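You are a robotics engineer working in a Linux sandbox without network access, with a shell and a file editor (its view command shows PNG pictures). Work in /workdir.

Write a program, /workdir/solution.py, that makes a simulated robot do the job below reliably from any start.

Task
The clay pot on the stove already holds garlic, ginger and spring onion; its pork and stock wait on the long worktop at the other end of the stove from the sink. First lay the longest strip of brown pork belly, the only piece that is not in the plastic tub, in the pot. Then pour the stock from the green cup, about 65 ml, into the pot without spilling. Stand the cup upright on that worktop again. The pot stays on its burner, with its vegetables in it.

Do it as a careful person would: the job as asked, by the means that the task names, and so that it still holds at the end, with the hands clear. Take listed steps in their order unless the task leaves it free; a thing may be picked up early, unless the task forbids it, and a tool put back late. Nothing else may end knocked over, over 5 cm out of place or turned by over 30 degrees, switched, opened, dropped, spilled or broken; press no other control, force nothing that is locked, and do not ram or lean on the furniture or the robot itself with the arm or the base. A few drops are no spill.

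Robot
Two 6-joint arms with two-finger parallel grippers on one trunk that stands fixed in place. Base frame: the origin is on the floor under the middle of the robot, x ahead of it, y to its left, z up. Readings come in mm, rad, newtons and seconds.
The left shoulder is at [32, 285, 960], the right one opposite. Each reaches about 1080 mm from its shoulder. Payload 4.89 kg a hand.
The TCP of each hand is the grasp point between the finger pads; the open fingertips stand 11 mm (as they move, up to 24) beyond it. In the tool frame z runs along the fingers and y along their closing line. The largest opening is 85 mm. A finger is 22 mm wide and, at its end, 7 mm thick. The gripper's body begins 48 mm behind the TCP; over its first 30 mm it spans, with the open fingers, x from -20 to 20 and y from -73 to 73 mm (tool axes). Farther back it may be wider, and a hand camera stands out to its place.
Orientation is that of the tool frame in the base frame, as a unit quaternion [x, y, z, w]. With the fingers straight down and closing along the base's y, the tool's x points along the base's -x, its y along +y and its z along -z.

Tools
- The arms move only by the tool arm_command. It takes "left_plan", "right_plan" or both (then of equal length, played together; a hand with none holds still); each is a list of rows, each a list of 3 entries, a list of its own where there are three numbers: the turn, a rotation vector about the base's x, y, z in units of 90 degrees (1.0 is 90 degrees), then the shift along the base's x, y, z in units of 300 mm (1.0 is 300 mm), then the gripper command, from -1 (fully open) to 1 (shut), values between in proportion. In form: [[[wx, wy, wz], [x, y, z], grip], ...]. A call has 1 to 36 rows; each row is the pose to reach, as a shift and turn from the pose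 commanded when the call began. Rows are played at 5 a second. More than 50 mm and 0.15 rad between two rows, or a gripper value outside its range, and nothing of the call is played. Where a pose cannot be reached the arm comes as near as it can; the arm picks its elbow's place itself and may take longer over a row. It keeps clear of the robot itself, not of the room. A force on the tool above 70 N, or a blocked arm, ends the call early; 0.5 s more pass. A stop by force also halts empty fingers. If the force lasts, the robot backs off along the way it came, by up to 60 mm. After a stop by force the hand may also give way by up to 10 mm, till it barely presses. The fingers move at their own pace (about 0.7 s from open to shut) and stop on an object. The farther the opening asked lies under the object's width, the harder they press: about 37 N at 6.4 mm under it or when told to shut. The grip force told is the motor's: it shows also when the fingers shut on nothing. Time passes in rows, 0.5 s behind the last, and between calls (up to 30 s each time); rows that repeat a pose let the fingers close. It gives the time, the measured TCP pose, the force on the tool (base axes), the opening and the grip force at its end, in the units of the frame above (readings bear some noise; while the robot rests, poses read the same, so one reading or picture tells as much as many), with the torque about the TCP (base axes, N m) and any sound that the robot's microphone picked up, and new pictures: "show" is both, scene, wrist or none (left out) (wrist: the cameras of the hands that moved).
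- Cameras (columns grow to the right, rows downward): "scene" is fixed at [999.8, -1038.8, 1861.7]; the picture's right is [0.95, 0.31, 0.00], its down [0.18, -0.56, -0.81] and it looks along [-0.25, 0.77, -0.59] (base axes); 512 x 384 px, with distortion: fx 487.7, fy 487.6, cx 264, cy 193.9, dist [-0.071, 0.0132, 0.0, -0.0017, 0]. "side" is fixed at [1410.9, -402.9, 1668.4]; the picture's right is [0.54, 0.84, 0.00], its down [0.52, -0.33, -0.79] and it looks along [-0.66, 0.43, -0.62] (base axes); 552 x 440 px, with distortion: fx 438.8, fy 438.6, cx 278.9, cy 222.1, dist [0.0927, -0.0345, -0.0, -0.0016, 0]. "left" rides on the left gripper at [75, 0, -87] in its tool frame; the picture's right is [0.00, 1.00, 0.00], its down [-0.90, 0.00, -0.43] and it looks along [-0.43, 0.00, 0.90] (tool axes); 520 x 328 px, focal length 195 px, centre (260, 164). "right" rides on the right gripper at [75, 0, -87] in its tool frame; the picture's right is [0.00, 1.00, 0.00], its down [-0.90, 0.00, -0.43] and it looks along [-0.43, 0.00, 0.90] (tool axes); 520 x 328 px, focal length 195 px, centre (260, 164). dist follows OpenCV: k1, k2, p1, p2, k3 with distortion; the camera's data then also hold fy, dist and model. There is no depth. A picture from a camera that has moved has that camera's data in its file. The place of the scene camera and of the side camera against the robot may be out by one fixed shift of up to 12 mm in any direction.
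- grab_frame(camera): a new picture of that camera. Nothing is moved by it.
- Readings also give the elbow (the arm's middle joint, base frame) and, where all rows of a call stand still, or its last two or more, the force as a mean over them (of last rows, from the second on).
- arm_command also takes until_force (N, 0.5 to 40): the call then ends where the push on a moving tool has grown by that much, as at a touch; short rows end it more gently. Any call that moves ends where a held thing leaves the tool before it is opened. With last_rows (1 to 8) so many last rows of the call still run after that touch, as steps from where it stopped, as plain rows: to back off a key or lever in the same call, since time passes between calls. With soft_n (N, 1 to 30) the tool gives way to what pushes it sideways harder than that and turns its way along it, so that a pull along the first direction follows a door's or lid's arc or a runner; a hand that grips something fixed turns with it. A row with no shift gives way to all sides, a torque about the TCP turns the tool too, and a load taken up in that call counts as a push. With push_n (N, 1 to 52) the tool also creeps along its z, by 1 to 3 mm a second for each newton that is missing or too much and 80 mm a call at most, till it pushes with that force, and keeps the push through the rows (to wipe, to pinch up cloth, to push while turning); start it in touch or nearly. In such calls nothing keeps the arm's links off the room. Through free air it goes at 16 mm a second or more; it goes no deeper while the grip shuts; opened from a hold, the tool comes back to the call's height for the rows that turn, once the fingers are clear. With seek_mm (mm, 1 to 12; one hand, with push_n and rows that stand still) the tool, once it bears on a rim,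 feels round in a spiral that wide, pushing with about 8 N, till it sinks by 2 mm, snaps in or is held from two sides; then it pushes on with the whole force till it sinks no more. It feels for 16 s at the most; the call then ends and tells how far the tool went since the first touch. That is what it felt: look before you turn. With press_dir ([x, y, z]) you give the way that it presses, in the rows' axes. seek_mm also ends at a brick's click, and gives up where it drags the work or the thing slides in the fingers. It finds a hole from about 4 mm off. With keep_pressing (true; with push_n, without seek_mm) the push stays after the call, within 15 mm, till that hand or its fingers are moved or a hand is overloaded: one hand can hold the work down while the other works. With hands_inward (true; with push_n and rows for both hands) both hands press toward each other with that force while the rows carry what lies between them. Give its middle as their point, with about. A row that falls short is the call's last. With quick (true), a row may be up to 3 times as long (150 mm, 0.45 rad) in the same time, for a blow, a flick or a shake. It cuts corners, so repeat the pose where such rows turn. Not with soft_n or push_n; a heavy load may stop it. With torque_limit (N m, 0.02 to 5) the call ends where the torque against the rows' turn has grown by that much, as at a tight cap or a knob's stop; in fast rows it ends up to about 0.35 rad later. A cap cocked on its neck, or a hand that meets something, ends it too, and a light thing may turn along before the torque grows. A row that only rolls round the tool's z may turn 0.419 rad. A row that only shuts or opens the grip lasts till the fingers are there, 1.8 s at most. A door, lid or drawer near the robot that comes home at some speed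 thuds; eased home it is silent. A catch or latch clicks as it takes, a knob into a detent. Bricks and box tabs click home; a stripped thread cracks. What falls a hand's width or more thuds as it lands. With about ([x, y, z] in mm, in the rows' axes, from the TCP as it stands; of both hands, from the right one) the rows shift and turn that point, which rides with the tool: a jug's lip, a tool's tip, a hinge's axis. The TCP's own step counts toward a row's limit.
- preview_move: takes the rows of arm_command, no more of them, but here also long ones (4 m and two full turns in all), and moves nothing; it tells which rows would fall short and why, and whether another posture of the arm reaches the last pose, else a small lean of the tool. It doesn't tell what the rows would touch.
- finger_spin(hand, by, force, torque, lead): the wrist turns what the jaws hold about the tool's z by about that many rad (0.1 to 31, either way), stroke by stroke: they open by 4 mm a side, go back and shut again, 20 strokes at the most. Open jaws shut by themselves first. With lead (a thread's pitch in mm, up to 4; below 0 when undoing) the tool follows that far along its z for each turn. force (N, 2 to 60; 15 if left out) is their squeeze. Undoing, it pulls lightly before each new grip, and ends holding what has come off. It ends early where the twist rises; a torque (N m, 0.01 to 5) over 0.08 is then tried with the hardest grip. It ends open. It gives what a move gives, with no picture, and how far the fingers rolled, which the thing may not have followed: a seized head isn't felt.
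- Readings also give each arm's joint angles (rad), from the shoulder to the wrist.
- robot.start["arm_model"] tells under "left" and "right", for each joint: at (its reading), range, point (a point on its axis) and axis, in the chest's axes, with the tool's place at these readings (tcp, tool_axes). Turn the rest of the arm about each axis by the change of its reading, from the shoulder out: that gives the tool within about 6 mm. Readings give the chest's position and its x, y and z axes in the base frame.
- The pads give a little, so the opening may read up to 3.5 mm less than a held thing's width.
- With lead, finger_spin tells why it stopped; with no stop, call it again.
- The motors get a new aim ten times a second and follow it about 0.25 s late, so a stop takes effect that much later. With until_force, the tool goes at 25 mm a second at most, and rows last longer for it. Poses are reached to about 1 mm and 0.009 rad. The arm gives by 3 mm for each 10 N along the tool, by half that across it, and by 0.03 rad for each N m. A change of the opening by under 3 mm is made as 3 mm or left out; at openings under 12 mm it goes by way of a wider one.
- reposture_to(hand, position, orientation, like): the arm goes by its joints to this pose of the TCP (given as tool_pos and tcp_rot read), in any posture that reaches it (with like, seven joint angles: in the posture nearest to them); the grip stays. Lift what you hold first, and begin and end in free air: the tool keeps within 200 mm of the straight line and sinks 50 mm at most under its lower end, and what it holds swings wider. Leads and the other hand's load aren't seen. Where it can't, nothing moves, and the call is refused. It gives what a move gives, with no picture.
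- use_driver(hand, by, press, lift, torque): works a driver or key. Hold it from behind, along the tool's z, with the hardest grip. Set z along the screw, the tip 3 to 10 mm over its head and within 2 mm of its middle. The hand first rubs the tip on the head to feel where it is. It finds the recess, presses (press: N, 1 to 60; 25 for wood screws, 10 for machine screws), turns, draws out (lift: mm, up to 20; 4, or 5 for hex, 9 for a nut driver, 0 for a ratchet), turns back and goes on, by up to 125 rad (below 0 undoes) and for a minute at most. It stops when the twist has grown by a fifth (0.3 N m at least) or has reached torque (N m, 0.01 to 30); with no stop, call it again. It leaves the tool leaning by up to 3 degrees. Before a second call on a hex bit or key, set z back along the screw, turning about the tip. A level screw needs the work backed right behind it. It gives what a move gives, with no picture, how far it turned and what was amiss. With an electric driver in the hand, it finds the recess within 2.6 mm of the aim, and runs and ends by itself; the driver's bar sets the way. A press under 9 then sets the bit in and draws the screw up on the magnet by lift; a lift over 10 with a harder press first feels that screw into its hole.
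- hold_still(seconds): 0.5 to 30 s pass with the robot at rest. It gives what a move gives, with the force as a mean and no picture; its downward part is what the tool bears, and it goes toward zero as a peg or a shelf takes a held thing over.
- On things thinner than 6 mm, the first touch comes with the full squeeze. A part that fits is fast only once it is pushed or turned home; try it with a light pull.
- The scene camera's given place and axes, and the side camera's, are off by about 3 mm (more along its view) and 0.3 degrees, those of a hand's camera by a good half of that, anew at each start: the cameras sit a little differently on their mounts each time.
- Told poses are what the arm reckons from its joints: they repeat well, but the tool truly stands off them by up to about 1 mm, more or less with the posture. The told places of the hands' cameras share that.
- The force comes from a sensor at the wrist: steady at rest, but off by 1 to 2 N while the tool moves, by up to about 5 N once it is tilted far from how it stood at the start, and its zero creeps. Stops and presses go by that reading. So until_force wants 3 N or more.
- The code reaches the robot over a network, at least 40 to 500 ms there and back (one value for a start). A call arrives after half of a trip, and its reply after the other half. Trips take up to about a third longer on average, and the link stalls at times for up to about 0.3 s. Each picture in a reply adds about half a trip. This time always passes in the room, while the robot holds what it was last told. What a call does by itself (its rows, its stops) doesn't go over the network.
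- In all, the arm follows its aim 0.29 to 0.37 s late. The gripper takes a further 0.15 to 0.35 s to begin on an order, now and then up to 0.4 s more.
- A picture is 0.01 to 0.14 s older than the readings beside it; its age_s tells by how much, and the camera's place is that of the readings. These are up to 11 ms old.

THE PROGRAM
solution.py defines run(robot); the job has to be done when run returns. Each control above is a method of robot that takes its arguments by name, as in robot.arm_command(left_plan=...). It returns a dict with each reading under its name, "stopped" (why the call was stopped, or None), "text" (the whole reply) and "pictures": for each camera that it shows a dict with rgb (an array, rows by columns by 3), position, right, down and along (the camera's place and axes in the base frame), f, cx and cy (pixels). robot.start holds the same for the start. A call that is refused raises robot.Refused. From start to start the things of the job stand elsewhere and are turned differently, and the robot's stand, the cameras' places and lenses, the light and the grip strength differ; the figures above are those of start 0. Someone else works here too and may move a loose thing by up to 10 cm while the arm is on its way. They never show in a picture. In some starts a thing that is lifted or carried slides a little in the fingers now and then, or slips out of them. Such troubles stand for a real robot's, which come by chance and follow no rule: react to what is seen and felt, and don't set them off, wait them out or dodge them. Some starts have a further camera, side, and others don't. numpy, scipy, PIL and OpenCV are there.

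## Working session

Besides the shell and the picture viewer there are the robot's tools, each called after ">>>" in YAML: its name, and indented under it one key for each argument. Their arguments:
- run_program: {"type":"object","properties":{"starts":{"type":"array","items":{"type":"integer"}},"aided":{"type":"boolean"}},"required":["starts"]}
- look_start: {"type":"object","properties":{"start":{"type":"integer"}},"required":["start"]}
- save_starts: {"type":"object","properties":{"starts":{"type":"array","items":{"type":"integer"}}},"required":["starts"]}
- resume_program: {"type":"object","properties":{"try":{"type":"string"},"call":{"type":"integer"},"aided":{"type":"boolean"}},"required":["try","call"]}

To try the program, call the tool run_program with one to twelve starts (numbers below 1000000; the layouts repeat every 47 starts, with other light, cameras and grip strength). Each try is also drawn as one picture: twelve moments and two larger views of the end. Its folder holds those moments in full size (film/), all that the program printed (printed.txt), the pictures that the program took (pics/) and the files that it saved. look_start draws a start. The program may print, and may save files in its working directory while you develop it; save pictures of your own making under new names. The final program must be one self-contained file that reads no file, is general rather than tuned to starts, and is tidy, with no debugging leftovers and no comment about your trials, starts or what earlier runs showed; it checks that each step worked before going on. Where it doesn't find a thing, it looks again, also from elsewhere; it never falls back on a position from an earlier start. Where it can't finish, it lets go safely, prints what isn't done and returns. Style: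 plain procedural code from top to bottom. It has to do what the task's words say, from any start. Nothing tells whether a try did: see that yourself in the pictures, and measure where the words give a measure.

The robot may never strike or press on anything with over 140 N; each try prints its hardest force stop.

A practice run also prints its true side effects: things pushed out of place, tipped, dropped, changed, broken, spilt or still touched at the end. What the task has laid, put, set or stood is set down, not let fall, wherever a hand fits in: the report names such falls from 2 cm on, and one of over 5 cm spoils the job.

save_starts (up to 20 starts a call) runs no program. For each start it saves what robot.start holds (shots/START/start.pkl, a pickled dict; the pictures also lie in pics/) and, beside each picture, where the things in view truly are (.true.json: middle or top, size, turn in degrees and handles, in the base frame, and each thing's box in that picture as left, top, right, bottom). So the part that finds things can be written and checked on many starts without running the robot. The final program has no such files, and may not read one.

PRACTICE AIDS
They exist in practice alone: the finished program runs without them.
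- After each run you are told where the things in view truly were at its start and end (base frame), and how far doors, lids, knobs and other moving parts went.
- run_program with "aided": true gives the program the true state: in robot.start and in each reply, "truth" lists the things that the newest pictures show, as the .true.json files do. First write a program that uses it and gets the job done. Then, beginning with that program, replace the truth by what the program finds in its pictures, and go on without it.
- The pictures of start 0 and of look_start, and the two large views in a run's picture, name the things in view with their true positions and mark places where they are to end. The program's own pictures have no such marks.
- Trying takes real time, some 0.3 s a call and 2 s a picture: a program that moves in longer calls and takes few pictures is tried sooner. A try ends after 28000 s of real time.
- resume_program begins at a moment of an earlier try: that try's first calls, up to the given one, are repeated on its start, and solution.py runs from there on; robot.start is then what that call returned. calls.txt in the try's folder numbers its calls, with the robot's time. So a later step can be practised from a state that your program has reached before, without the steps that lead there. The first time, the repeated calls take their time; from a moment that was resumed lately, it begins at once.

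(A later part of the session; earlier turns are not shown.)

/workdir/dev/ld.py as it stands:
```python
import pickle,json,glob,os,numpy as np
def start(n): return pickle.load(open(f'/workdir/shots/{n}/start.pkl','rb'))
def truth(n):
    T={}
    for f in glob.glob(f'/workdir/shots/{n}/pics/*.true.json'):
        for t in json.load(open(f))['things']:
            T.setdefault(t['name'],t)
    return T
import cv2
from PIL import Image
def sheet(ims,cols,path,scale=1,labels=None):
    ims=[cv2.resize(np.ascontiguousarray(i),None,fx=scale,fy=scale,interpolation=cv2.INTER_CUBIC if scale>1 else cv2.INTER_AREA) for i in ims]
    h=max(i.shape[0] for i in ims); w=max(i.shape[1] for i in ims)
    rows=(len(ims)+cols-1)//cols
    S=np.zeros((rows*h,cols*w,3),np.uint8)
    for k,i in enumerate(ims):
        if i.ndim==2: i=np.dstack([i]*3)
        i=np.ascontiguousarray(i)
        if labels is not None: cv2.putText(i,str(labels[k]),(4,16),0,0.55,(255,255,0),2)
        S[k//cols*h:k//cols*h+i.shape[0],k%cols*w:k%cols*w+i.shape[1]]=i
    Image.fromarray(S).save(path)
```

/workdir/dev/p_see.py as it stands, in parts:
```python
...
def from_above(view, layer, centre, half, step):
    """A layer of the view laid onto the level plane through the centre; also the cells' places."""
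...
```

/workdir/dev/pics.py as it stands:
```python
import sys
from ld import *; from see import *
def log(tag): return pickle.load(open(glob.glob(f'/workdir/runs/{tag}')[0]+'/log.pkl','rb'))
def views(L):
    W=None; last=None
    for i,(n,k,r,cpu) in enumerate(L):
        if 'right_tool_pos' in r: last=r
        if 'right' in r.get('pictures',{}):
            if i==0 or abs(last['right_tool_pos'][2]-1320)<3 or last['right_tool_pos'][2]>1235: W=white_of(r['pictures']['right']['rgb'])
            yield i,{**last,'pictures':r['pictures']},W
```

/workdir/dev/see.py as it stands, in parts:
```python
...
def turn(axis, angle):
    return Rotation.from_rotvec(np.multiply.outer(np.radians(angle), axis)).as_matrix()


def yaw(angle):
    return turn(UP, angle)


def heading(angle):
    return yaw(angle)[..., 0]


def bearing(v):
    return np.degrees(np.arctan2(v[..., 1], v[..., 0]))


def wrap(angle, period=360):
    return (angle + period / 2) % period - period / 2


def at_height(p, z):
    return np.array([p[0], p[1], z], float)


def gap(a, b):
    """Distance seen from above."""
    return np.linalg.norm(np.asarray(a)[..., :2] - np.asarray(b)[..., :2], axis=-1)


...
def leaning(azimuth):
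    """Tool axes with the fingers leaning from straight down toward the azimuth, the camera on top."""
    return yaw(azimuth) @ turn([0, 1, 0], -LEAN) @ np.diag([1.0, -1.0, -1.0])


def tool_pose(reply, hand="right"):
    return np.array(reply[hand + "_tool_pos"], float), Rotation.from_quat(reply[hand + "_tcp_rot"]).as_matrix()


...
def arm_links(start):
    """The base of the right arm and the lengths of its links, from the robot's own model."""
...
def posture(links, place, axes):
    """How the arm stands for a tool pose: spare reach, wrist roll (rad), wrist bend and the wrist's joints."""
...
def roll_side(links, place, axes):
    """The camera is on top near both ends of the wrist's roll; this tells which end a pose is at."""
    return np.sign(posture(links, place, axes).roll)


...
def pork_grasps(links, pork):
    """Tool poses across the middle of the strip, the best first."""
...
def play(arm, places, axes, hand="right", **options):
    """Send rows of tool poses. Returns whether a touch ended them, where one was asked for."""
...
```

View /tmp/a.png

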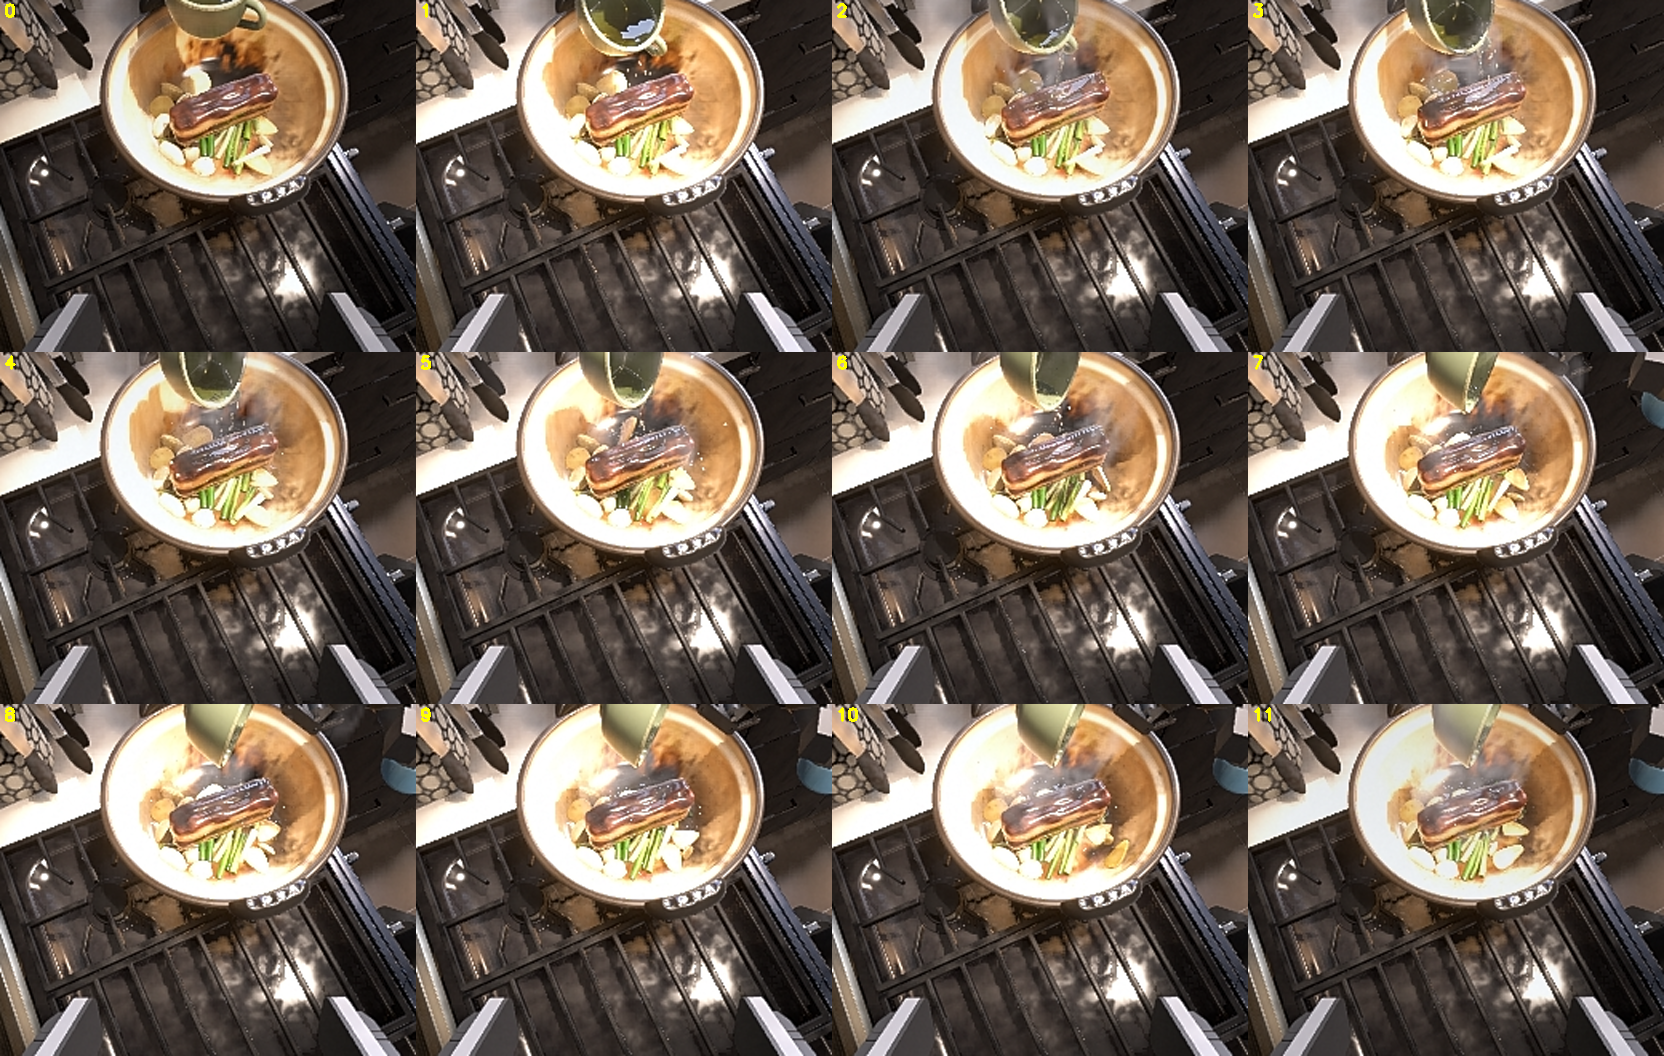

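```bash
cd /workdir/dev; python - <<'E'
from pics import *
L=log('011_start141')
print(L[36][2]['text']); print(L[37][2]['text'][-400:]); print(L[36][2].keys())
T=json.load(open(glob.glob('../shots/0/pics/*left.true.json')[0])) if glob.glob('../shots/0/pics/*left.true.json') else None
import json
seen={}
for f in glob.glob('../shots/*/**/*.true.json',recursive=True):
    j=json.load(open(f)); j=j if isinstance(j,list) else j.get('things',j)
    pot=[t for t in j if t['name']=='clay pot']
    if not pot: continue
    for t in j:
        if any(w in t['name'] for w in ('ginger','garlic','onion')):
            seen.setdefault((t['name'],tuple(t['size'])),[]).append(np.array(t['centre'])-pot[0]['centre'])
for k,v in seen.items(): print(k,len(v),np.round(np.mean(v,0)),np.round(np.std(v,0)))
E
cat > probe_pour.py <<'E'

import pickle
def run(robot):
    L = pickle.load(open('/workdir/runs/011_start141/log.pkl','rb'))
    r = robot.hold_still(seconds=0.5)
    arm = SimpleNamespace(robot=robot, reply=r, opening=0.0, load=None)
    pot = np.array([742.,248, 1000])
    axes = yaw(-70) @ turn([0, 1, 0], -25) @ np.diag([1.0, -1.0, -1.0])
    place = pot + [-60, 150, 230]
    robot.reposture_to(hand='left', position=(place+[-50,100,20]).tolist(), orientation=Rotation.from_matrix(axes).as_quat().tolist())
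    robot.arm_command(**L[36][1]); robot.hold_still(seconds=1.0); robot.arm_command(**L[38][1])
    ims=[]
    for k in range(24):
        g=robot.hold_still(seconds=0.8); t0=g['time']
        g=robot.grab_frame(camera='left'); ims.append(g['pictures']['left']['rgb'])
        print(round(t0,1), [(*np.int_(t['centre']).tolist(),t['tilt']) for t in g['truth'] if any(w in t['name'] for w in ('ginger','long'))])
    pickle.dump(ims,open('ims.pkl','wb'))
E
cat see.py probe_pour.py > ../solution.py
```

```text
time: 83.4
left_tool_pos: [339.8, 560.0, 1302.5]
left_tcp_rot: [0.0, 1.0, 0.0, 0.0]
left_wrist_force: [0.5, 0.0, -0.2]
left_torque: [0.0, 0.04, -0.01]
left_grip_width: 85.2
left_gripper_force: 0.0
left_joint angles: [-0.908, -0.386, 0.0, 1.449, 1.063, 1.571, -0.906]
left_elbow: [-33.1, 289.9, 1353.8]
right_tool_pos: [717.7, 237.5, 1168.0]
right_tcp_rot: [0.315, 0.606, 0.631, 0.367]
right_wrist_force: [-0.1, 0.1, 1.8]
right_torque: [-0.21, 0.55, 0.04]
right_grip_width: 7.1
right_gripper_force: 37.0
right_joint angles: [0.667, 0.911, 0.0, 1.103, 3.651, 1.672, 1.517]
right_elbow: [319.9, -207.1, 1219.9]
right joints allow a turn about the tool's z of: [1.396, -4.538]
chest position: [0.1, -0.0, 960.0]
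chest axes: [[1.0, 0.0, 0.0], [0.0, 1.0, 0.0], [0.0, 0.0, 1.0]]
heard: thud
ht_tcp_rot: [0.314, 0.607, 0.631, 0.368]
right_wrist_force: [-0.1, 0.3, 1.8]
right_mean force: [-0.06, 0.23, 1.77]
right_torque: [-0.21, 0.54, 0.03]
right_grip_width: 7.1
right_gripper_force: 37.4
right_joint angles: [0.667, 0.911, 0.0, 1.103, 3.651, 1.672, 1.513]
right_elbow: [319.9, -207.1, 1219.9]
chest position: [0.1, -0.0, 960.0]
chest axes: [[1.0, 0.0, 0.0], [0.0, 1.0, 0.0], [0.0, 0.0, 1.0]]
dict_keys(['stopped', 'text', 'time', 'left_tool_pos', 'left_tcp_rot', 'left_wrist_force', 'left_torque', 'left_grip_width', 'left_gripper_force', 'left_joint angles', 'left_elbow', 'right_tool_pos', 'right_tcp_rot', 'right_wrist_force', 'right_torque', 'right_grip_width', 'right_gripper_force', 'right_joint angles', 'right_elbow', "right joints allow a turn about the tool's z of", 'chest position', 'chest axes', 'heard', 'pictures'])
('ginger slice', (31.0, 49.0, 4.0)) 104 [-72.  54. -30.] [0. 0. 0.]
('garlic clove', (25.0, 13.0, 10.0)) 88 [-71.   8. -39.] [0. 0. 0.]
('spring onion piece', (60.0, 10.0, 8.0)) 92 [-59.  40. -34.] [0. 0. 0.]
('ginger slice', (37.0, 36.0, 4.0)) 96 [-57. -14. -41.] [0. 0. 0.]
('spring onion piece', (71.0, 13.0, 6.0)) 72 [-43. -32. -38.] [0. 0. 0.]
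('spring onion piece', (39.0, 7.0, 6.0)) 76 [-42. -47. -39.] [0. 0. 0.]
('spring onion piece', (65.0, 11.0, 8.0)) 64 [-37. -12. -37.] [0. 0. 0.]
('spring onion piece', (68.0, 12.0, 7.0)) 64 [-45.  39. -40.] [0. 0. 0.]
('spring onion piece', (82.0, 9.0, 6.0)) 44 [-34.  26. -41.] [0. 0. 0.]
('spring onion piece', (70.0, 9.0, 7.0)) 32 [-26.  33. -41.] [0. 0. 0.]
('spring onion piece', (79.0, 13.0, 6.0)) 8 [-14.  20. -37.] [0. 0. 0.]
('spring onion piece', (73.0, 10.0, 8.0)) 4 [ -8.   7. -41.] [0. 0. 0.]
```

>>> resume_program:
  try: "011_start141"
  call: 35
  aided: true

```text
start 141: the program ran to its end; ended at 132 s after 53 calls; force stops 0; side effects: green cup is still touched; picture: runs/016_start141/film.png
truly, at the start (base frame, mm): long pork belly strip middle [692.0, -145.0, 934.0], turned 60.0 degrees; clay pot middle [742.0, 248.0, 993.0], turned -135.0 degrees; green cup middle [973.0, -207.0, 935.0], turned 127.0 degrees; worktop top [615.0, -700.0, 910.0], turned -135.0 degrees; ginger slice middle [670.0, 301.0, 963.0], turned -146.0 degrees; oven dial middle [439.0, 286.0, 866.0], turned to 0.0 degrees (shut 0.0, open 270.0); garlic clove middle [672.0, 256.0, 954.0], turned 156.0 degrees; spring onion piece middle [684.0, 288.0, 959.0], turned 50.0 degrees
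truly, at the end (base frame, mm): long pork belly strip middle [727.0, 255.0, 982.0], turned 42.0 degrees; clay pot middle [742.0, 248.0, 993.0], turned -135.0 degrees; green cup middle [764.0, 220.0, 1110.0], turned 167.0 degrees; garlic clove middle [827.0, 222.0, 961.0], turned -154.0 degrees; garlic clove middle [803.0, 234.0, 958.0], turned 84.0 degrees; ginger slice middle [829.0, 256.0, 959.0], turned -142.0 degrees; spring onion piece middle [779.0, 246.0, 953.0], turned 105.0 degrees; garlic clove middle [792.0, 262.0, 957.0], turned 163.0 degrees; spring onion piece middle [750.0, 224.0, 953.0], turned 61.0 degrees; spring onion piece middle [724.0, 198.0, 958.0], turned 63.0 degrees; garlic clove middle [813.0, 290.0, 962.0], turned 82.0 degrees; spring onion piece middle [760.0, 280.0, 955.0], turned 108.0 degrees; spring onion piece middle [739.0, 278.0, 954.0], turned 106.0 degrees; spring onion piece middle [708.0, 241.0, 954.0], turned -84.0 degrees; spring onion piece middle [715.0, 264.0, 953.0], turned 98.0 degrees; spring onion piece middle [699.0, 230.0, 953.0], turned -85.0 degrees
truly, parts that move: oven dial turns from 0 (shut) to 270 (open) degrees: 0 at the start, 0 to 0 on the way, 0 at the end
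95.8 [(740, 250, 986, 3), (829, 260, 961, 21)]
97.4 [(740, 250, 986, 3), (829, 260, 961, 21)]
98.9 [(740, 250, 986, 3), (829, 260, 961, 21)]
100.5 [(740, 250, 986, 3), (829, 260, 961, 21)]
102.0 [(740, 251, 986, 4), (829, 260, 961, 20)]
103.5 [(740, 251, 986, 4), (829, 260, 961, 20)]
105.1 [(740, 251, 986, 4), (829, 260, 961, 20)]
106.6 [(740, 251, 986, 4), (829, 260, 961, 20)]
108.2 [(739, 251, 986, 4), (829, 260, 961, 20)]
109.7 [(739, 252, 986, 4), (829, 260, 961, 20)]
111.2 [(739, 252, 985, 4), (829, 260, 961, 20)]
112.8 [(739, 252, 985, 5), (829, 260, 961, 20)]
114.3 [(739, 252, 985, 5), (829, 260, 961, 20), (672, 258, 987, 66)]
115.9 [(739, 253, 985, 5), (829, 260, 961, 20)]
117.4 [(738, 253, 985, 5), (829, 260, 961, 20)]
119.0 [(738, 253, 985, 6), (828, 260, 961, 20)]
120.5 [(737, 254, 985, 7), (828, 260, 961, 20)]
122.1 [(728, 256, 983, 8), (828, 260, 961, 20)]
123.6 [(728, 256, 983, 8), (792, 238, 968, 24), (829, 259, 961, 20)]
125.1 [(728, 256, 983, 8), (829, 258, 961, 21)]
126.7 [(728, 256, 983, 8), (830, 257, 961, 17)]
128.2 [(727, 255, 982, 8), (829, 257, 960, 14)]
129.8 [(727, 255, 982, 8), (829, 256, 960, 13)]
131.3 [(727, 255, 982, 8), (829, 256, 959, 12)]
```

```bash
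cd /workdir/dev; python - <<'E'
from pics import *
ims=pickle.load(open('../runs/016_start141/ims.pkl','rb'))
sheet([cv2.resize(i[20:150,190:330],None,fx=2,fy=2,interpolation=cv2.INTER_CUBIC) for i in ims],6,'/tmp/a.png',1,list(range(len(ims))))
for d in sorted(glob.glob('/workdir/runs/01[01]_start*')):
    L=pickle.load(open(d+'/log.pkl','rb'))
    print(d[-3:],len(L),[(i,r['heard']) for i,(n,k,r,c) in enumerate(L) if r.get('heard')])
E
```

```text
101 60 []
107 47 [(38, 'thud')]
114 52 []
119 56 []
130 47 [(44, 'thud')]
135 52 []
138 67 []
t95 46 []
141 47 [(36, 'thud')]
143 47 []
146 55 []
149 54 [(43, 'thud')]
151 163 []
152 47 []
155 63 []
160 47 []
169 61 [(54, 'thud, thud')]
172 48 []
181 47 [(43, 'thud')]
186 47 []
```

View /tmp/a.png

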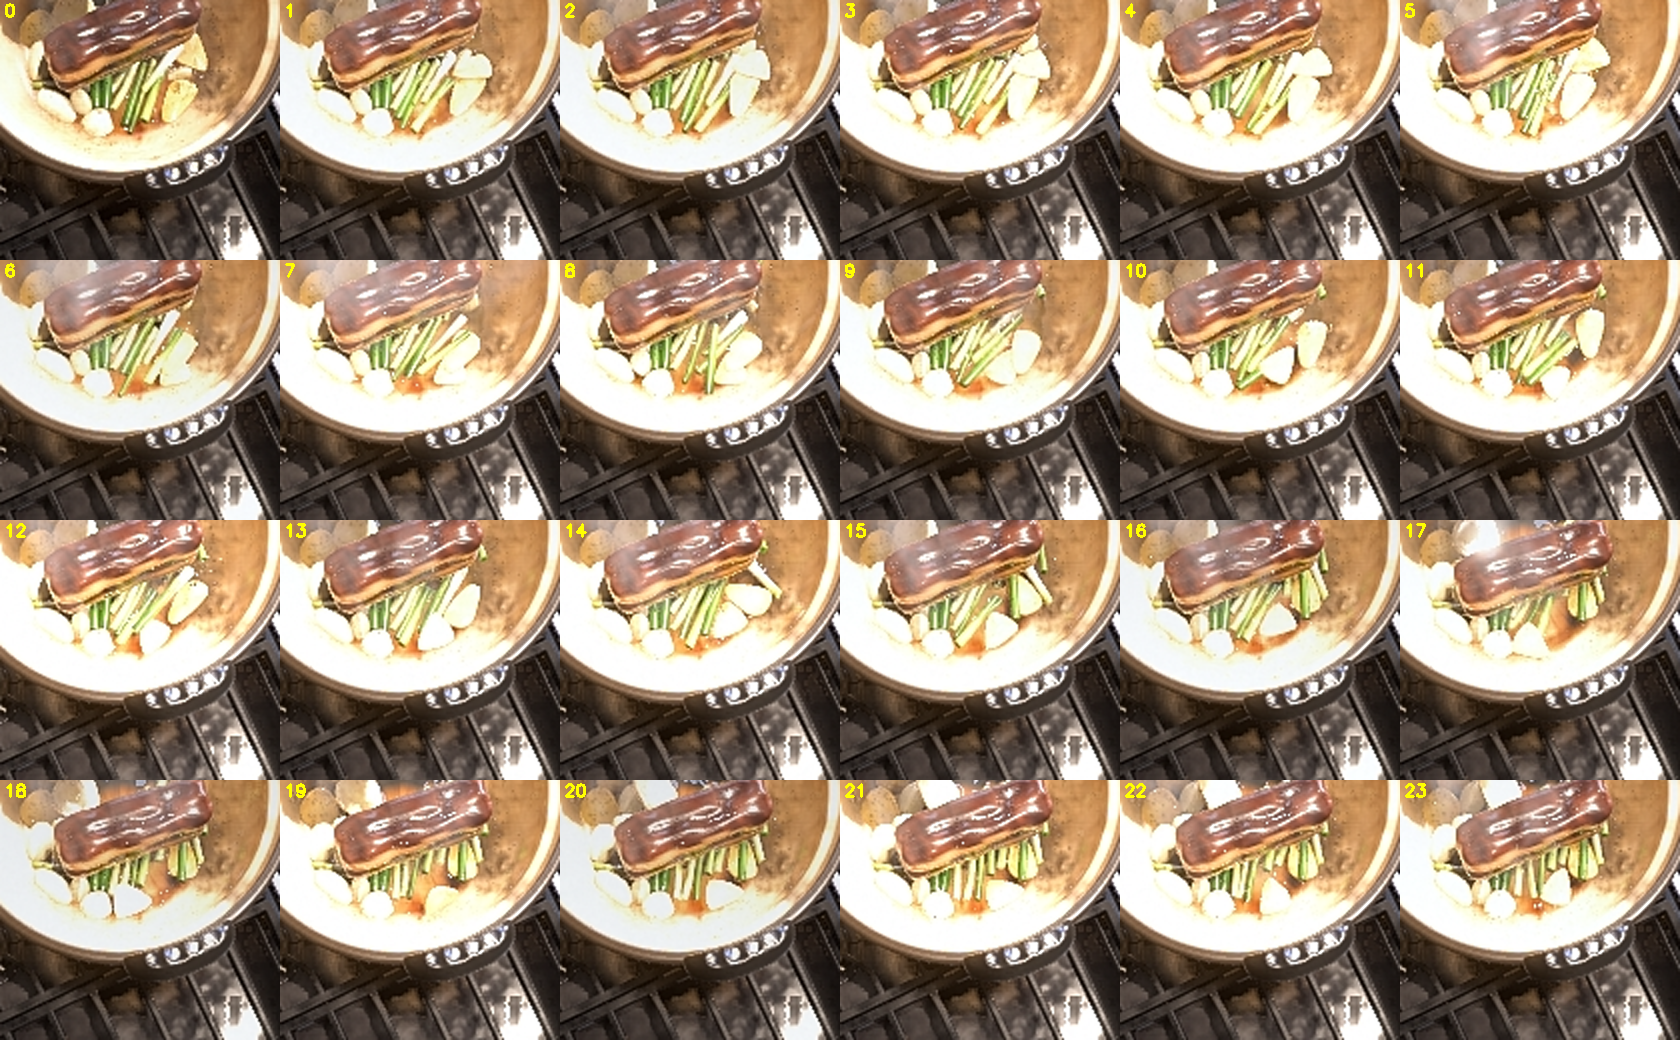

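```bash
cd /workdir/dev
cat > t18.py <<'E'
from pics import *
def top(v,pot,z,half=130,step=.4):
    out=[]
    for c in range(3):
        v['tmp']=v['rgb'][...,c].astype(np.float32)
        g,cells=from_above(v,'tmp',at_height(pot,z),half,step); out.append(g)
    im=np.dstack(out)[::-1,::-1].astype(np.uint8).copy()
    for k in range(-120,121,20):
        p=int((half-k)/step)
        cv2.line(im,(p,0),(p,12),(0,0,255),1); cv2.putText(im,str(k),(p-10,24),0,.35,(0,0,255),1)
        cv2.line(im,(0,p),(12,p),(0,0,255),1); cv2.putText(im,str(k),(14,p+4),0,.35,(0,0,255),1)
    cv2.drawMarker(im,(int(half/step),)*2,(255,0,0))
    return im
if __name__=='__main__':
    ims=[]
    for tag,pot in (('011_start141',(742,248)),('011_start152',(813,248))):
        L=log(tag); ims.append(top(dict(L[4][2]['pictures']['right']),pot,957))
    sheet(ims,2,'/tmp/a.png',1)
E
python t18.py; python - <<'E'
from pics import *
import sys
sys.path.insert(0,'.')
for n in range(47):
    s=start(n); T=truth(n); l=arm_links(s); p=np.array(T['clay pot']['centre'])
    print(n,p[:2],T['clay pot']['yaw'],int(gap(p,l.base)),int(bearing(p-l.base)),end=' | ')
print(l)
E
```

```text
0 [743. 247.] -135.0 954 44 | 1 [813. 318.] -135.0 1054 44 | 2 [742. 248.] -135.0 954 44 | 3 [778. 283.] -135.0 1004 44 | 4 [778. 283.] -135.0 1004 44 | 5 [813. 318.] -135.0 1054 44 | 6 [778. 283.] -135.0 1004 44 | 7 [743. 247.] -135.0 954 44 | 8 [742. 248.] -135.0 954 44 | 9 [778. 283.] -135.0 1004 44 | 10 [813. 318.] -135.0 1054 44 | 11 [813. 247.] -135.0 1005 41 | 12 [742. 248.] -135.0 954 44 | 13 [778. 283.] -135.0 1004 44 | 14 [778. 212.] -135.0 956 41 | 15 [813. 247.] -135.0 1005 41 | 16 [778. 283.] -135.0 1004 44 | 17 [778. 283.] -135.0 1004 44 | 18 [778. 283.] -135.0 1004 44 | 19 [813. 318.] -135.0 1054 44 | 20 [742. 248.]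 -135.0 954 44 | 21 [813. 248.] -135.0 1006 41 | 22 [778. 283.] -135.0 1004 44 | 23 [778. 283.] -135.0 1004 44 | 24 [778. 283.] -135.0 1004 44 | 25 [778. 283.] -135.0 1004 44 | 26 [778. 283.] -135.0 1004 44 | 27 [778. 212.] -135.0 956 41 | 28 [813. 318.] -135.0 1054 44 | 29 [778. 283.] -135.0 1004 44 | 30 [778. 283.] -135.0 1004 44 | 31 [742. 248.] -135.0 954 44 | 32 [778. 212.] -135.0 956 41 | 33 [778. 283.] -135.0 1004 44 | 34 [778. 283.] -135.0 1004 44 | 35 [778. 283.] -135.0 1004 44 | 36 [813. 318.] -135.0 1054 44 | 37 [813. 248.] -135.0 1006 41 | 38 [742. 248.] -135.0 954 44 | 39 [742. 248.] -135.0 954 44 | 40 [742. 248.] -135.0 954 44 | 41 [813. 318.] -135.0 1054 44 | 42 [778. 283.] -135.0 1004 44 | 43 [778. 283.] -135.0 1004 44 | 44 [778. 283.] -135.0 1004 44 | 45 [778. 283.] -135.0 1004 44 | 46 [813. 318.] -135.0 1054 44 | namespace(base=array([  60.1, -420.1,  960.1]), span=np.float64(816.9550671184988), side=np.float64(134.01066411910404), link=np.float64(99.99584080282908), hand=np.float64(241.97967999999995))
```

View /tmp/a.png

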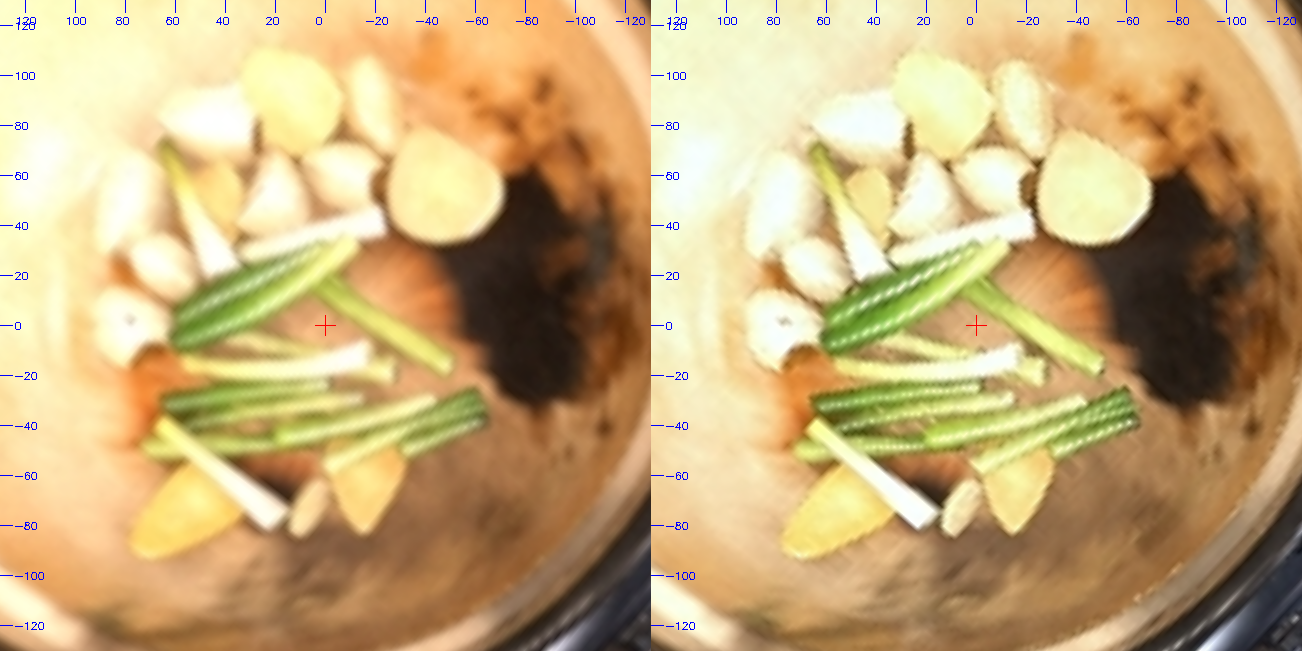

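```bash
cd /workdir/dev; cat > t19.py <<'E'
from pics import *
import see
l=arm_links(start(0))
for pot in ((742,248),(778,212),(778,283),(813,248),(813,318)):
    for lean in (38,45,52):
        see.LEAN=lean; out=[]
        for az in range(-20,50,5):
            place=np.array([pot[0],pot[1]-30,1001.])-8*heading(az); st=posture(l,place,leaning(az)); out.append(f'{az}:{st.spare:.0f}/{st.roll:.1f}')
        print(pot,lean,' '.join(out))
see.LEAN=38
out=[]
for n in range(47):
    t=truth(n)['long pork belly strip']; g=pork_grasps(l,(np.array(t['centre']),t['yaw']))
    p=np.array(t['centre'])
    out.append((n,int(gap(p,l.base)),int(wrap(t['yaw']-bearing(p-l.base),180)),sorted({int(roll_side(l,*x)) for x in g})))
print(out)
E
python t19.py
```

```text
(742, 248) 38 -20:22/-2.1 -15:34/-2.2 -10:46/-2.3 -5:56/-2.4 0:66/-2.5 5:75/-2.6 10:83/-2.7 15:90/-2.8 20:96/-2.9 25:101/-3.0 30:105/-3.1 35:108/3.1 40:110/3.1 45:110/3.0
(742, 248) 45 -20:32/-2.2 -15:46/-2.3 -10:58/-2.4 -5:69/-2.5 0:80/-2.6 5:90/-2.7 10:99/-2.7 15:107/-2.8 20:114/-2.9 25:120/-3.0 30:125/-3.1 35:128/3.1 40:130/3.1 45:131/3.0
(742, 248) 52 -20:40/-2.2 -15:54/-2.3 -10:67/-2.4 -5:79/-2.5 0:91/-2.6 5:102/-2.7 10:111/-2.8 15:120/-2.9 20:128/-2.9 25:135/-3.0 30:140/-3.1 35:144/3.1 40:146/3.1 45:147/3.0
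(778, 212) 38 -20:27/-2.2 -15:38/-2.3 -10:49/-2.4 -5:59/-2.5 0:68/-2.6 5:77/-2.7 10:84/-2.8 15:91/-2.9 20:96/-2.9 25:101/-3.0 30:104/-3.1 35:106/3.1 40:107/3.0 45:107/2.9
(778, 212) 45 -20:38/-2.2 -15:50/-2.3 -10:62/-2.4 -5:73/-2.5 0:83/-2.6 5:93/-2.7 10:101/-2.8 15:109/-2.9 20:115/-3.0 25:120/-3.0 30:124/-3.1 35:126/3.1 40:128/3.0 45:127/2.9
(778, 212) 52 -20:46/-2.3 -15:59/-2.4 -10:72/-2.5 -5:83/-2.6 0:95/-2.7 5:105/-2.8 10:114/-2.8 15:122/-2.9 20:129/-3.0 25:135/-3.0 30:140/-3.1 35:142/3.1 40:144/3.0 45:144/3.0
(778, 283) 38 -20:-26/-2.1 -15:-15/-2.2 -10:-3/-2.3 -5:7/-2.4 0:17/-2.5 5:26/-2.6 10:33/-2.7 15:41/-2.8 20:47/-2.9 25:52/-3.0 30:56/-3.1 35:58/-3.1 40:60/3.1 45:61/3.0
(778, 283) 45 -20:-16/-2.2 -15:-3/-2.3 -10:9/-2.4 -5:20/-2.5 0:31/-2.6 5:41/-2.7 10:50/-2.7 15:58/-2.8 20:64/-2.9 25:70/-3.0 30:75/-3.1 35:78/-3.1 40:80/3.1 45:81/3.0
(778, 283) 52 -20:-9/-2.2 -15:5/-2.3 -10:18/-2.4 -5:30/-2.5 0:41/-2.6 5:52/-2.7 10:62/-2.8 15:70/-2.9 20:78/-2.9 25:85/-3.0 30:90/-3.1 35:94/-3.1 40:96/3.1 45:97/3.0
(813, 248) 38 -20:-22/-2.2 -15:-11/-2.3 -10:-0/-2.4 -5:10/-2.5 0:19/-2.6 5:27/-2.7 10:35/-2.8 15:41/-2.9 20:47/-2.9 25:51/-3.0 30:55/-3.1 35:57/3.1 40:58/3.0 45:58/2.9
(813, 248) 45 -20:-12/-2.2 -15:1/-2.3 -10:13/-2.4 -5:24/-2.5 0:34/-2.6 5:43/-2.7 10:51/-2.8 15:59/-2.9 20:65/-3.0 25:70/-3.0 30:74/-3.1 35:77/3.1 40:78/3.0 45:78/3.0
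(813, 248) 52 -20:-4/-2.3 -15:9/-2.4 -10:22/-2.5 -5:34/-2.6 0:45/-2.7 5:55/-2.7 10:64/-2.8 15:72/-2.9 20:79/-3.0 25:85/-3.0 30:89/-3.1 35:92/3.1 40:94/3.0 45:94/3.0
(813, 318) 38 -20:-75/-2.1 -15:-63/-2.2 -10:-52/-2.3 -5:-41/-2.4 0:-32/-2.5 5:-23/-2.6 10:-15/-2.7 15:-8/-2.8 20:-2/-2.9 25:3/-3.0 30:7/-3.0 35:10/-3.1 40:11/3.1 45:12/3.0
(813, 318) 45 -20:-65/-2.2 -15:-52/-2.3 -10:-40/-2.4 -5:-29/-2.5 0:-18/-2.6 5:-8/-2.7 10:1/-2.7 15:8/-2.8 20:15/-2.9 25:21/-3.0 30:26/-3.1 35:29/-3.1 40:31/3.1 45:31/3.0
(813, 318) 52 -20:-57/-2.2 -15:-44/-2.3 -10:-31/-2.4 -5:-19/-2.5 0:-8/-2.6 5:3/-2.7 10:12/-2.8 15:21/-2.9 20:29/-2.9 25:35/-3.0 30:40/-3.1 35:44/-3.1 40:46/3.1 45:47/3.0
[(0, 689, 36, [1]), (1, 801, 8, [1]), (2, 620, 76, [-1, 1]), (3, 683, -55, [-1]), (4, 644, -65, [-1, 1]), (5, 854, -46, [-1]), (6, 778, 55, [1]), (7, 709, -56, [-1]), (8, 793, -20, [-1]), (9, 659, -60, [-1]), (10, 704, 25, [1]), (11, 659, 42, [1]), (12, 708, 67, [-1, 1]), (13, 610, 32, [1]), (14, 684, -15, [-1, 1]), (15, 775, 34, [1]), (16, 697, 55, [1]), (17, 583, -29, [-1]), (18, 745, 10, [1]), (19, 780, 62, [1]), (20, 567, -36, [-1]), (21, 633, 64, [1]), (22, 581, -41, [-1]), (23, 786, 49, [1]), (24, 748, 50, [1]), (25, 664, -65, [-1, 1]), (26, 730, 23, [1]), (27, 759, -44, [-1]), (28, 770, 0, [1]), (29, 731, 19, [1]), (30, 772, 58, [1]), (31, 765, -75, [-1, 1]), (32, 631, 6, [1]), (33, 573, -6, [1]), (34, 674, 63, [1]), (35, 673, -39, [-1]), (36, 895, -77, [-1]), (37, 693, 74, [-1, 1]), (38, 605, 50, [1]), (39, 603, 29, [1]), (40, 571, -10, [-1, 1]), (41, 724, 77, [-1, 1]), (42, 755, 20, [1]), (43, 741, 59, [1]), (44, 595, 24, [1]), (45, 614, -11, [-1, 1]), (46, 786, 33, [1])]
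```

```bash
cd /workdir/dev; cat > probe_pour.py <<'E'

import pickle, time
def run(robot):
    L = pickle.load(open('/workdir/runs/011_start141/log.pkl','rb'))
    r = robot.hold_still(seconds=0.7)
    pot = np.array([742.,248, 1000])
    axes = yaw(-70) @ turn([0, 1, 0], -25) @ np.diag([1.0, -1.0, -1.0])
    place = pot + [-60, 150, 230]
    robot.reposture_to(hand='left', position=(place+[-50,100,20]).tolist(), orientation=Rotation.from_matrix(axes).as_quat().tolist())
    print(robot.arm_command(**L[36][1]).get('heard')); robot.hold_still(seconds=1.0); print(robot.arm_command(**L[38][1]).get('heard'))
    r=robot.arm_command(right_plan=[[[0,0,0],[-k*.06,-k*.13,0],1] for k in range(1,9)])
    robot.reposture_to(hand='left', position=(pot+[-90,0,150]).tolist(), orientation=Rotation.from_matrix(leaning(0)@turn([0,1,0],-15)).as_quat().tolist())
    ims=[]; t=time.time()
    for k in range(12):
        g=robot.hold_still(seconds=25); t0=g['time']; h=g.get('heard')
        g=robot.grab_frame(camera='left'); ims.append(g['pictures']['left']['rgb'])
        print(round(t0,1),h,int(time.time()-t), [(t['size'][1],*np.int_(t['centre']-pot).tolist()) for t in g['truth'] if any(w in t['name'] for w in ('ginger',))])
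    pickle.dump(ims,open('ims.pkl','wb'))
E
cat see.py probe_pour.py > ../solution.py
```

```text
(no output)
```

>>> resume_program:
  try: "011_start141"
  call: 35
  aided: true

```text
start 141: the program crashed; ended at 115 s after 8 calls; force stops 0; side effects: green cup is still touched; picture: runs/017_start141/film.png
truly, at the start (base frame, mm): long pork belly strip middle [692.0, -145.0, 934.0], turned 60.0 degrees; clay pot middle [742.0, 248.0, 993.0], turned -135.0 degrees; green cup middle [973.0, -207.0, 935.0], turned 127.0 degrees; worktop top [615.0, -700.0, 910.0], turned -135.0 degrees; ginger slice middle [670.0, 301.0, 963.0], turned -146.0 degrees; oven dial middle [439.0, 286.0, 866.0], turned to 0.0 degrees (shut 0.0, open 270.0); garlic clove middle [672.0, 256.0, 954.0], turned 156.0 degrees; spring onion piece middle [684.0, 288.0, 959.0], turned 50.0 degrees
truly, at the end (base frame, mm): long pork belly strip middle [723.0, 259.0, 981.0], turned 37.0 degrees; clay pot middle [742.0, 248.0, 993.0], turned -135.0 degrees; green cup middle [621.0, -92.0, 1110.0], turned 167.0 degrees; ginger slice middle [673.0, 236.0, 952.0], turned -16.0 degrees; spring onion piece middle [698.0, 232.0, 952.0], turned 85.0 degrees; spring onion piece middle [686.0, 194.0, 953.0], turned -46.0 degrees; spring onion piece middle [716.0, 234.0, 953.0], turned 89.0 degrees; spring onion piece middle [707.0, 203.0, 953.0], turned 91.0 degrees; spring onion piece middle [723.0, 259.0, 954.0], turned 92.0 degrees; spring onion piece middle [752.0, 273.0, 957.0], turned 109.0 degrees; spring onion piece middle [748.0, 225.0, 953.0], turned 57.0 degrees; ginger slice middle [765.0, 224.0, 956.0], turned -42.0 degrees; spring onion piece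 middle [758.0, 191.0, 953.0], turned 11.0 degrees; spring onion piece middle [798.0, 284.0, 968.0], turned 53.0 degrees; spring onion piece middle [774.0, 232.0, 953.0], turned 84.0 degrees; garlic clove middle [790.0, 225.0, 958.0], turned 101.0 degrees
truly, parts that move: oven dial turns from 0 (shut) to 270 (open) degrees: 0 at the start, 0 to 0 on the way, 0 at the end
None
None
Traceback (most recent call last):
  File "solution.py", line 835, in run
    g=robot.hold_still(seconds=25); t0=g['time']; h=g.get('heard')
Refused: the controller broke the call off; the robot may have moved
```

```bash
cd /workdir/runs/017_start141; tail -9 calls.txt; ls film pics | tail -20
```

```text
34 75.3 s arm_command
35 75.4 s grab_frame
36 76.8 s hold_still
37 80.3 s reposture_to
38 88.1 s arm_command
39 89.7 s hold_still
40 94.6 s arm_command
41 97.0 s arm_command
42 102.9 s reposture_to
film:
00_75s.png
01_75s.png
02_88s.png
03_88s.png
04_95s.png
05_95s.png
06_103s.png
07_103s.png
08_114s.png
09_114s.png
10_115s.png
11_115s.png

pics:
048_right.json
048_right.png
```

View /workdir/runs/017_start141/film.png

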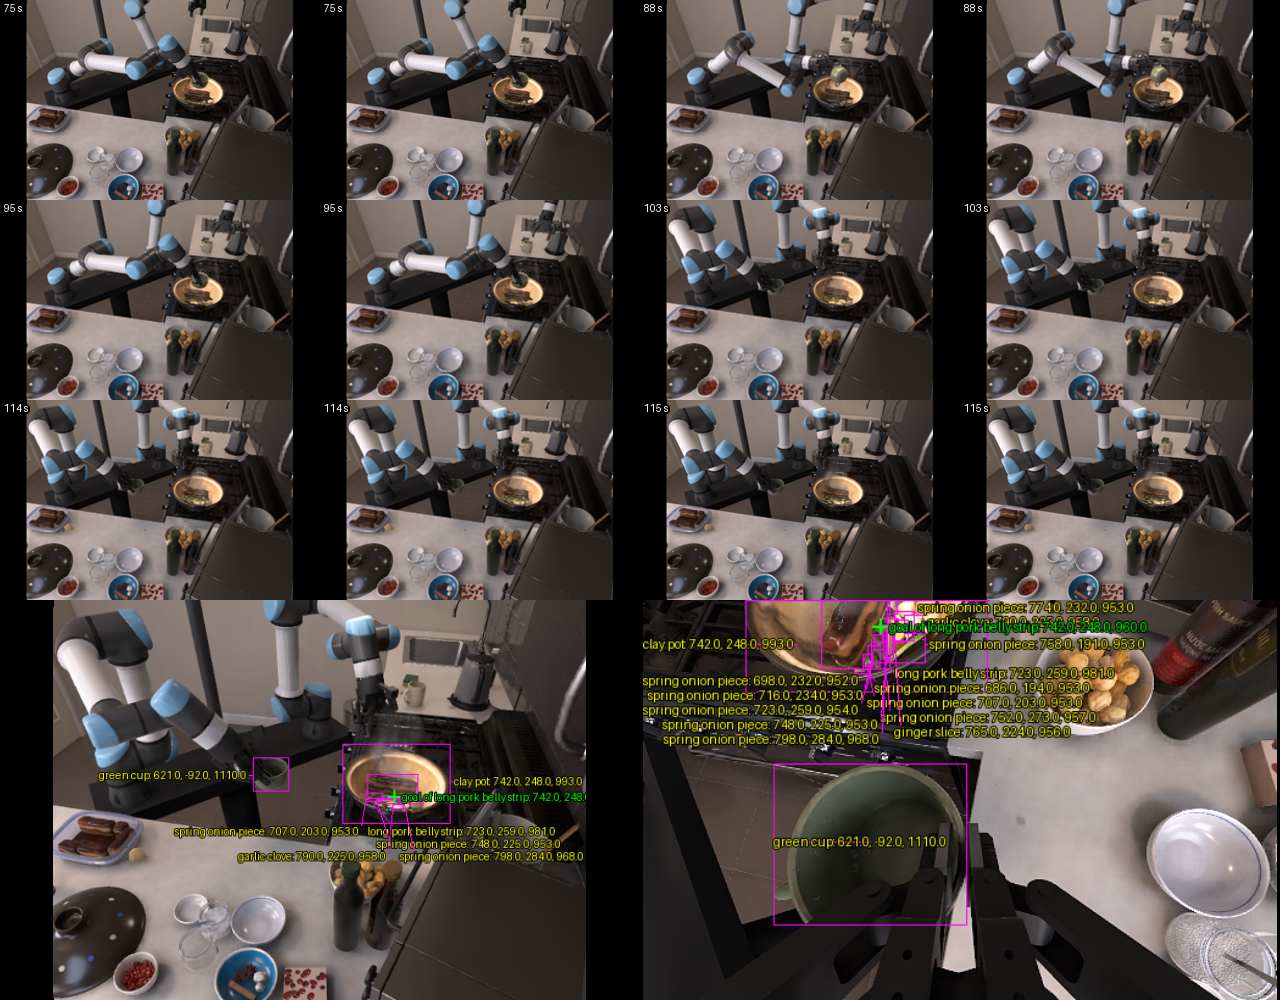

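```bash
cd /workdir/dev; cat > probe_pour.py <<'E'

import pickle, time
def run(robot):
    out=[]
    pot = np.array([742.,248, 1000])
    axes = yaw(0) @ turn([0, 1, 0], -25) @ np.diag([1.0, -1.0, -1.0])
    r=robot.hold_still(seconds=0.5)
    arm = SimpleNamespace(robot=robot, reply=r, opening=85.0, load=None)
    here,now=tool_pose(r,'left'); goal=pot+[-35,-10,95]
    s=np.linspace(0,1,7)[1:]
    play(arm,here+np.outer(s,goal-here),Rotation.from_rotvec(np.outer(s,Rotation.from_matrix(axes@now.T).as_rotvec())).as_matrix()@now,'left')
    try:
        for k in range(120):
            g=robot.grab_frame(camera='left'); out.append(g)
    finally:
        pickle.dump(out,open('ims.pkl','wb'))
E
cat see.py probe_pour.py > ../solution.py
```

```text
(no output)
```

>>> resume_program:
  try: "017_start141"
  call: 42
  aided: true

```text
start 141: the program ran to its end; ended at 124 s after 122 calls; force stops 0; side effects: green cup is still touched; picture: runs/018_start141/film.png
truly, at the start (base frame, mm): long pork belly strip middle [692.0, -145.0, 934.0], turned 60.0 degrees; clay pot middle [742.0, 248.0, 993.0], turned -135.0 degrees; green cup middle [973.0, -207.0, 935.0], turned 127.0 degrees; worktop top [615.0, -700.0, 910.0], turned -135.0 degrees; ginger slice middle [670.0, 301.0, 963.0], turned -146.0 degrees; oven dial middle [439.0, 286.0, 866.0], turned to 0.0 degrees (shut 0.0, open 270.0); garlic clove middle [672.0, 256.0, 954.0], turned 156.0 degrees; spring onion piece middle [684.0, 288.0, 959.0], turned 50.0 degrees
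truly, at the end (base frame, mm): long pork belly strip middle [723.0, 259.0, 981.0], turned 38.0 degrees; clay pot middle [742.0, 248.0, 993.0], turned -135.0 degrees; green cup middle [621.0, -92.0, 1110.0], turned 167.0 degrees; spring onion piece middle [699.0, 235.0, 952.0], turned 103.0 degrees; spring onion piece middle [722.0, 252.0, 953.0], turned 97.0 degrees; spring onion piece middle [720.0, 200.0, 955.0], turned 103.0 degrees; spring onion piece middle [730.0, 266.0, 953.0], turned 98.0 degrees; ginger slice middle [671.0, 234.0, 953.0], turned -17.0 degrees; spring onion piece middle [710.0, 278.0, 953.0], turned -85.0 degrees; ginger slice middle [674.0, 268.0, 955.0], turned 132.0 degrees; spring onion piece middle [701.0, 193.0, 955.0], turned -58.0 degrees; ginger slice middle [754.0, 209.0, 957.0], turned -14.0 degrees; spring onion piece middle [748.0, 224.0, 953.0], turned 58.0 degrees; spring onion piece middle [682.0, 192.0, 954.0], turned -45.0 degrees; spring onion piece middle [698.0, 287.0, 954.0], turned 96.0 degrees; spring onion piece middle [752.0, 273.0, 957.0], turned 109.0 degrees
truly, parts that move: oven dial turns from 0 (shut) to 270 (open) degrees: 0 at the start, 0 to 0 on the way, 0 at the end; front right burner knob turns from 0 (shut) to 270 (open) degrees: 180 at the start, 180 to 180 on the way, 180 at the end
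```

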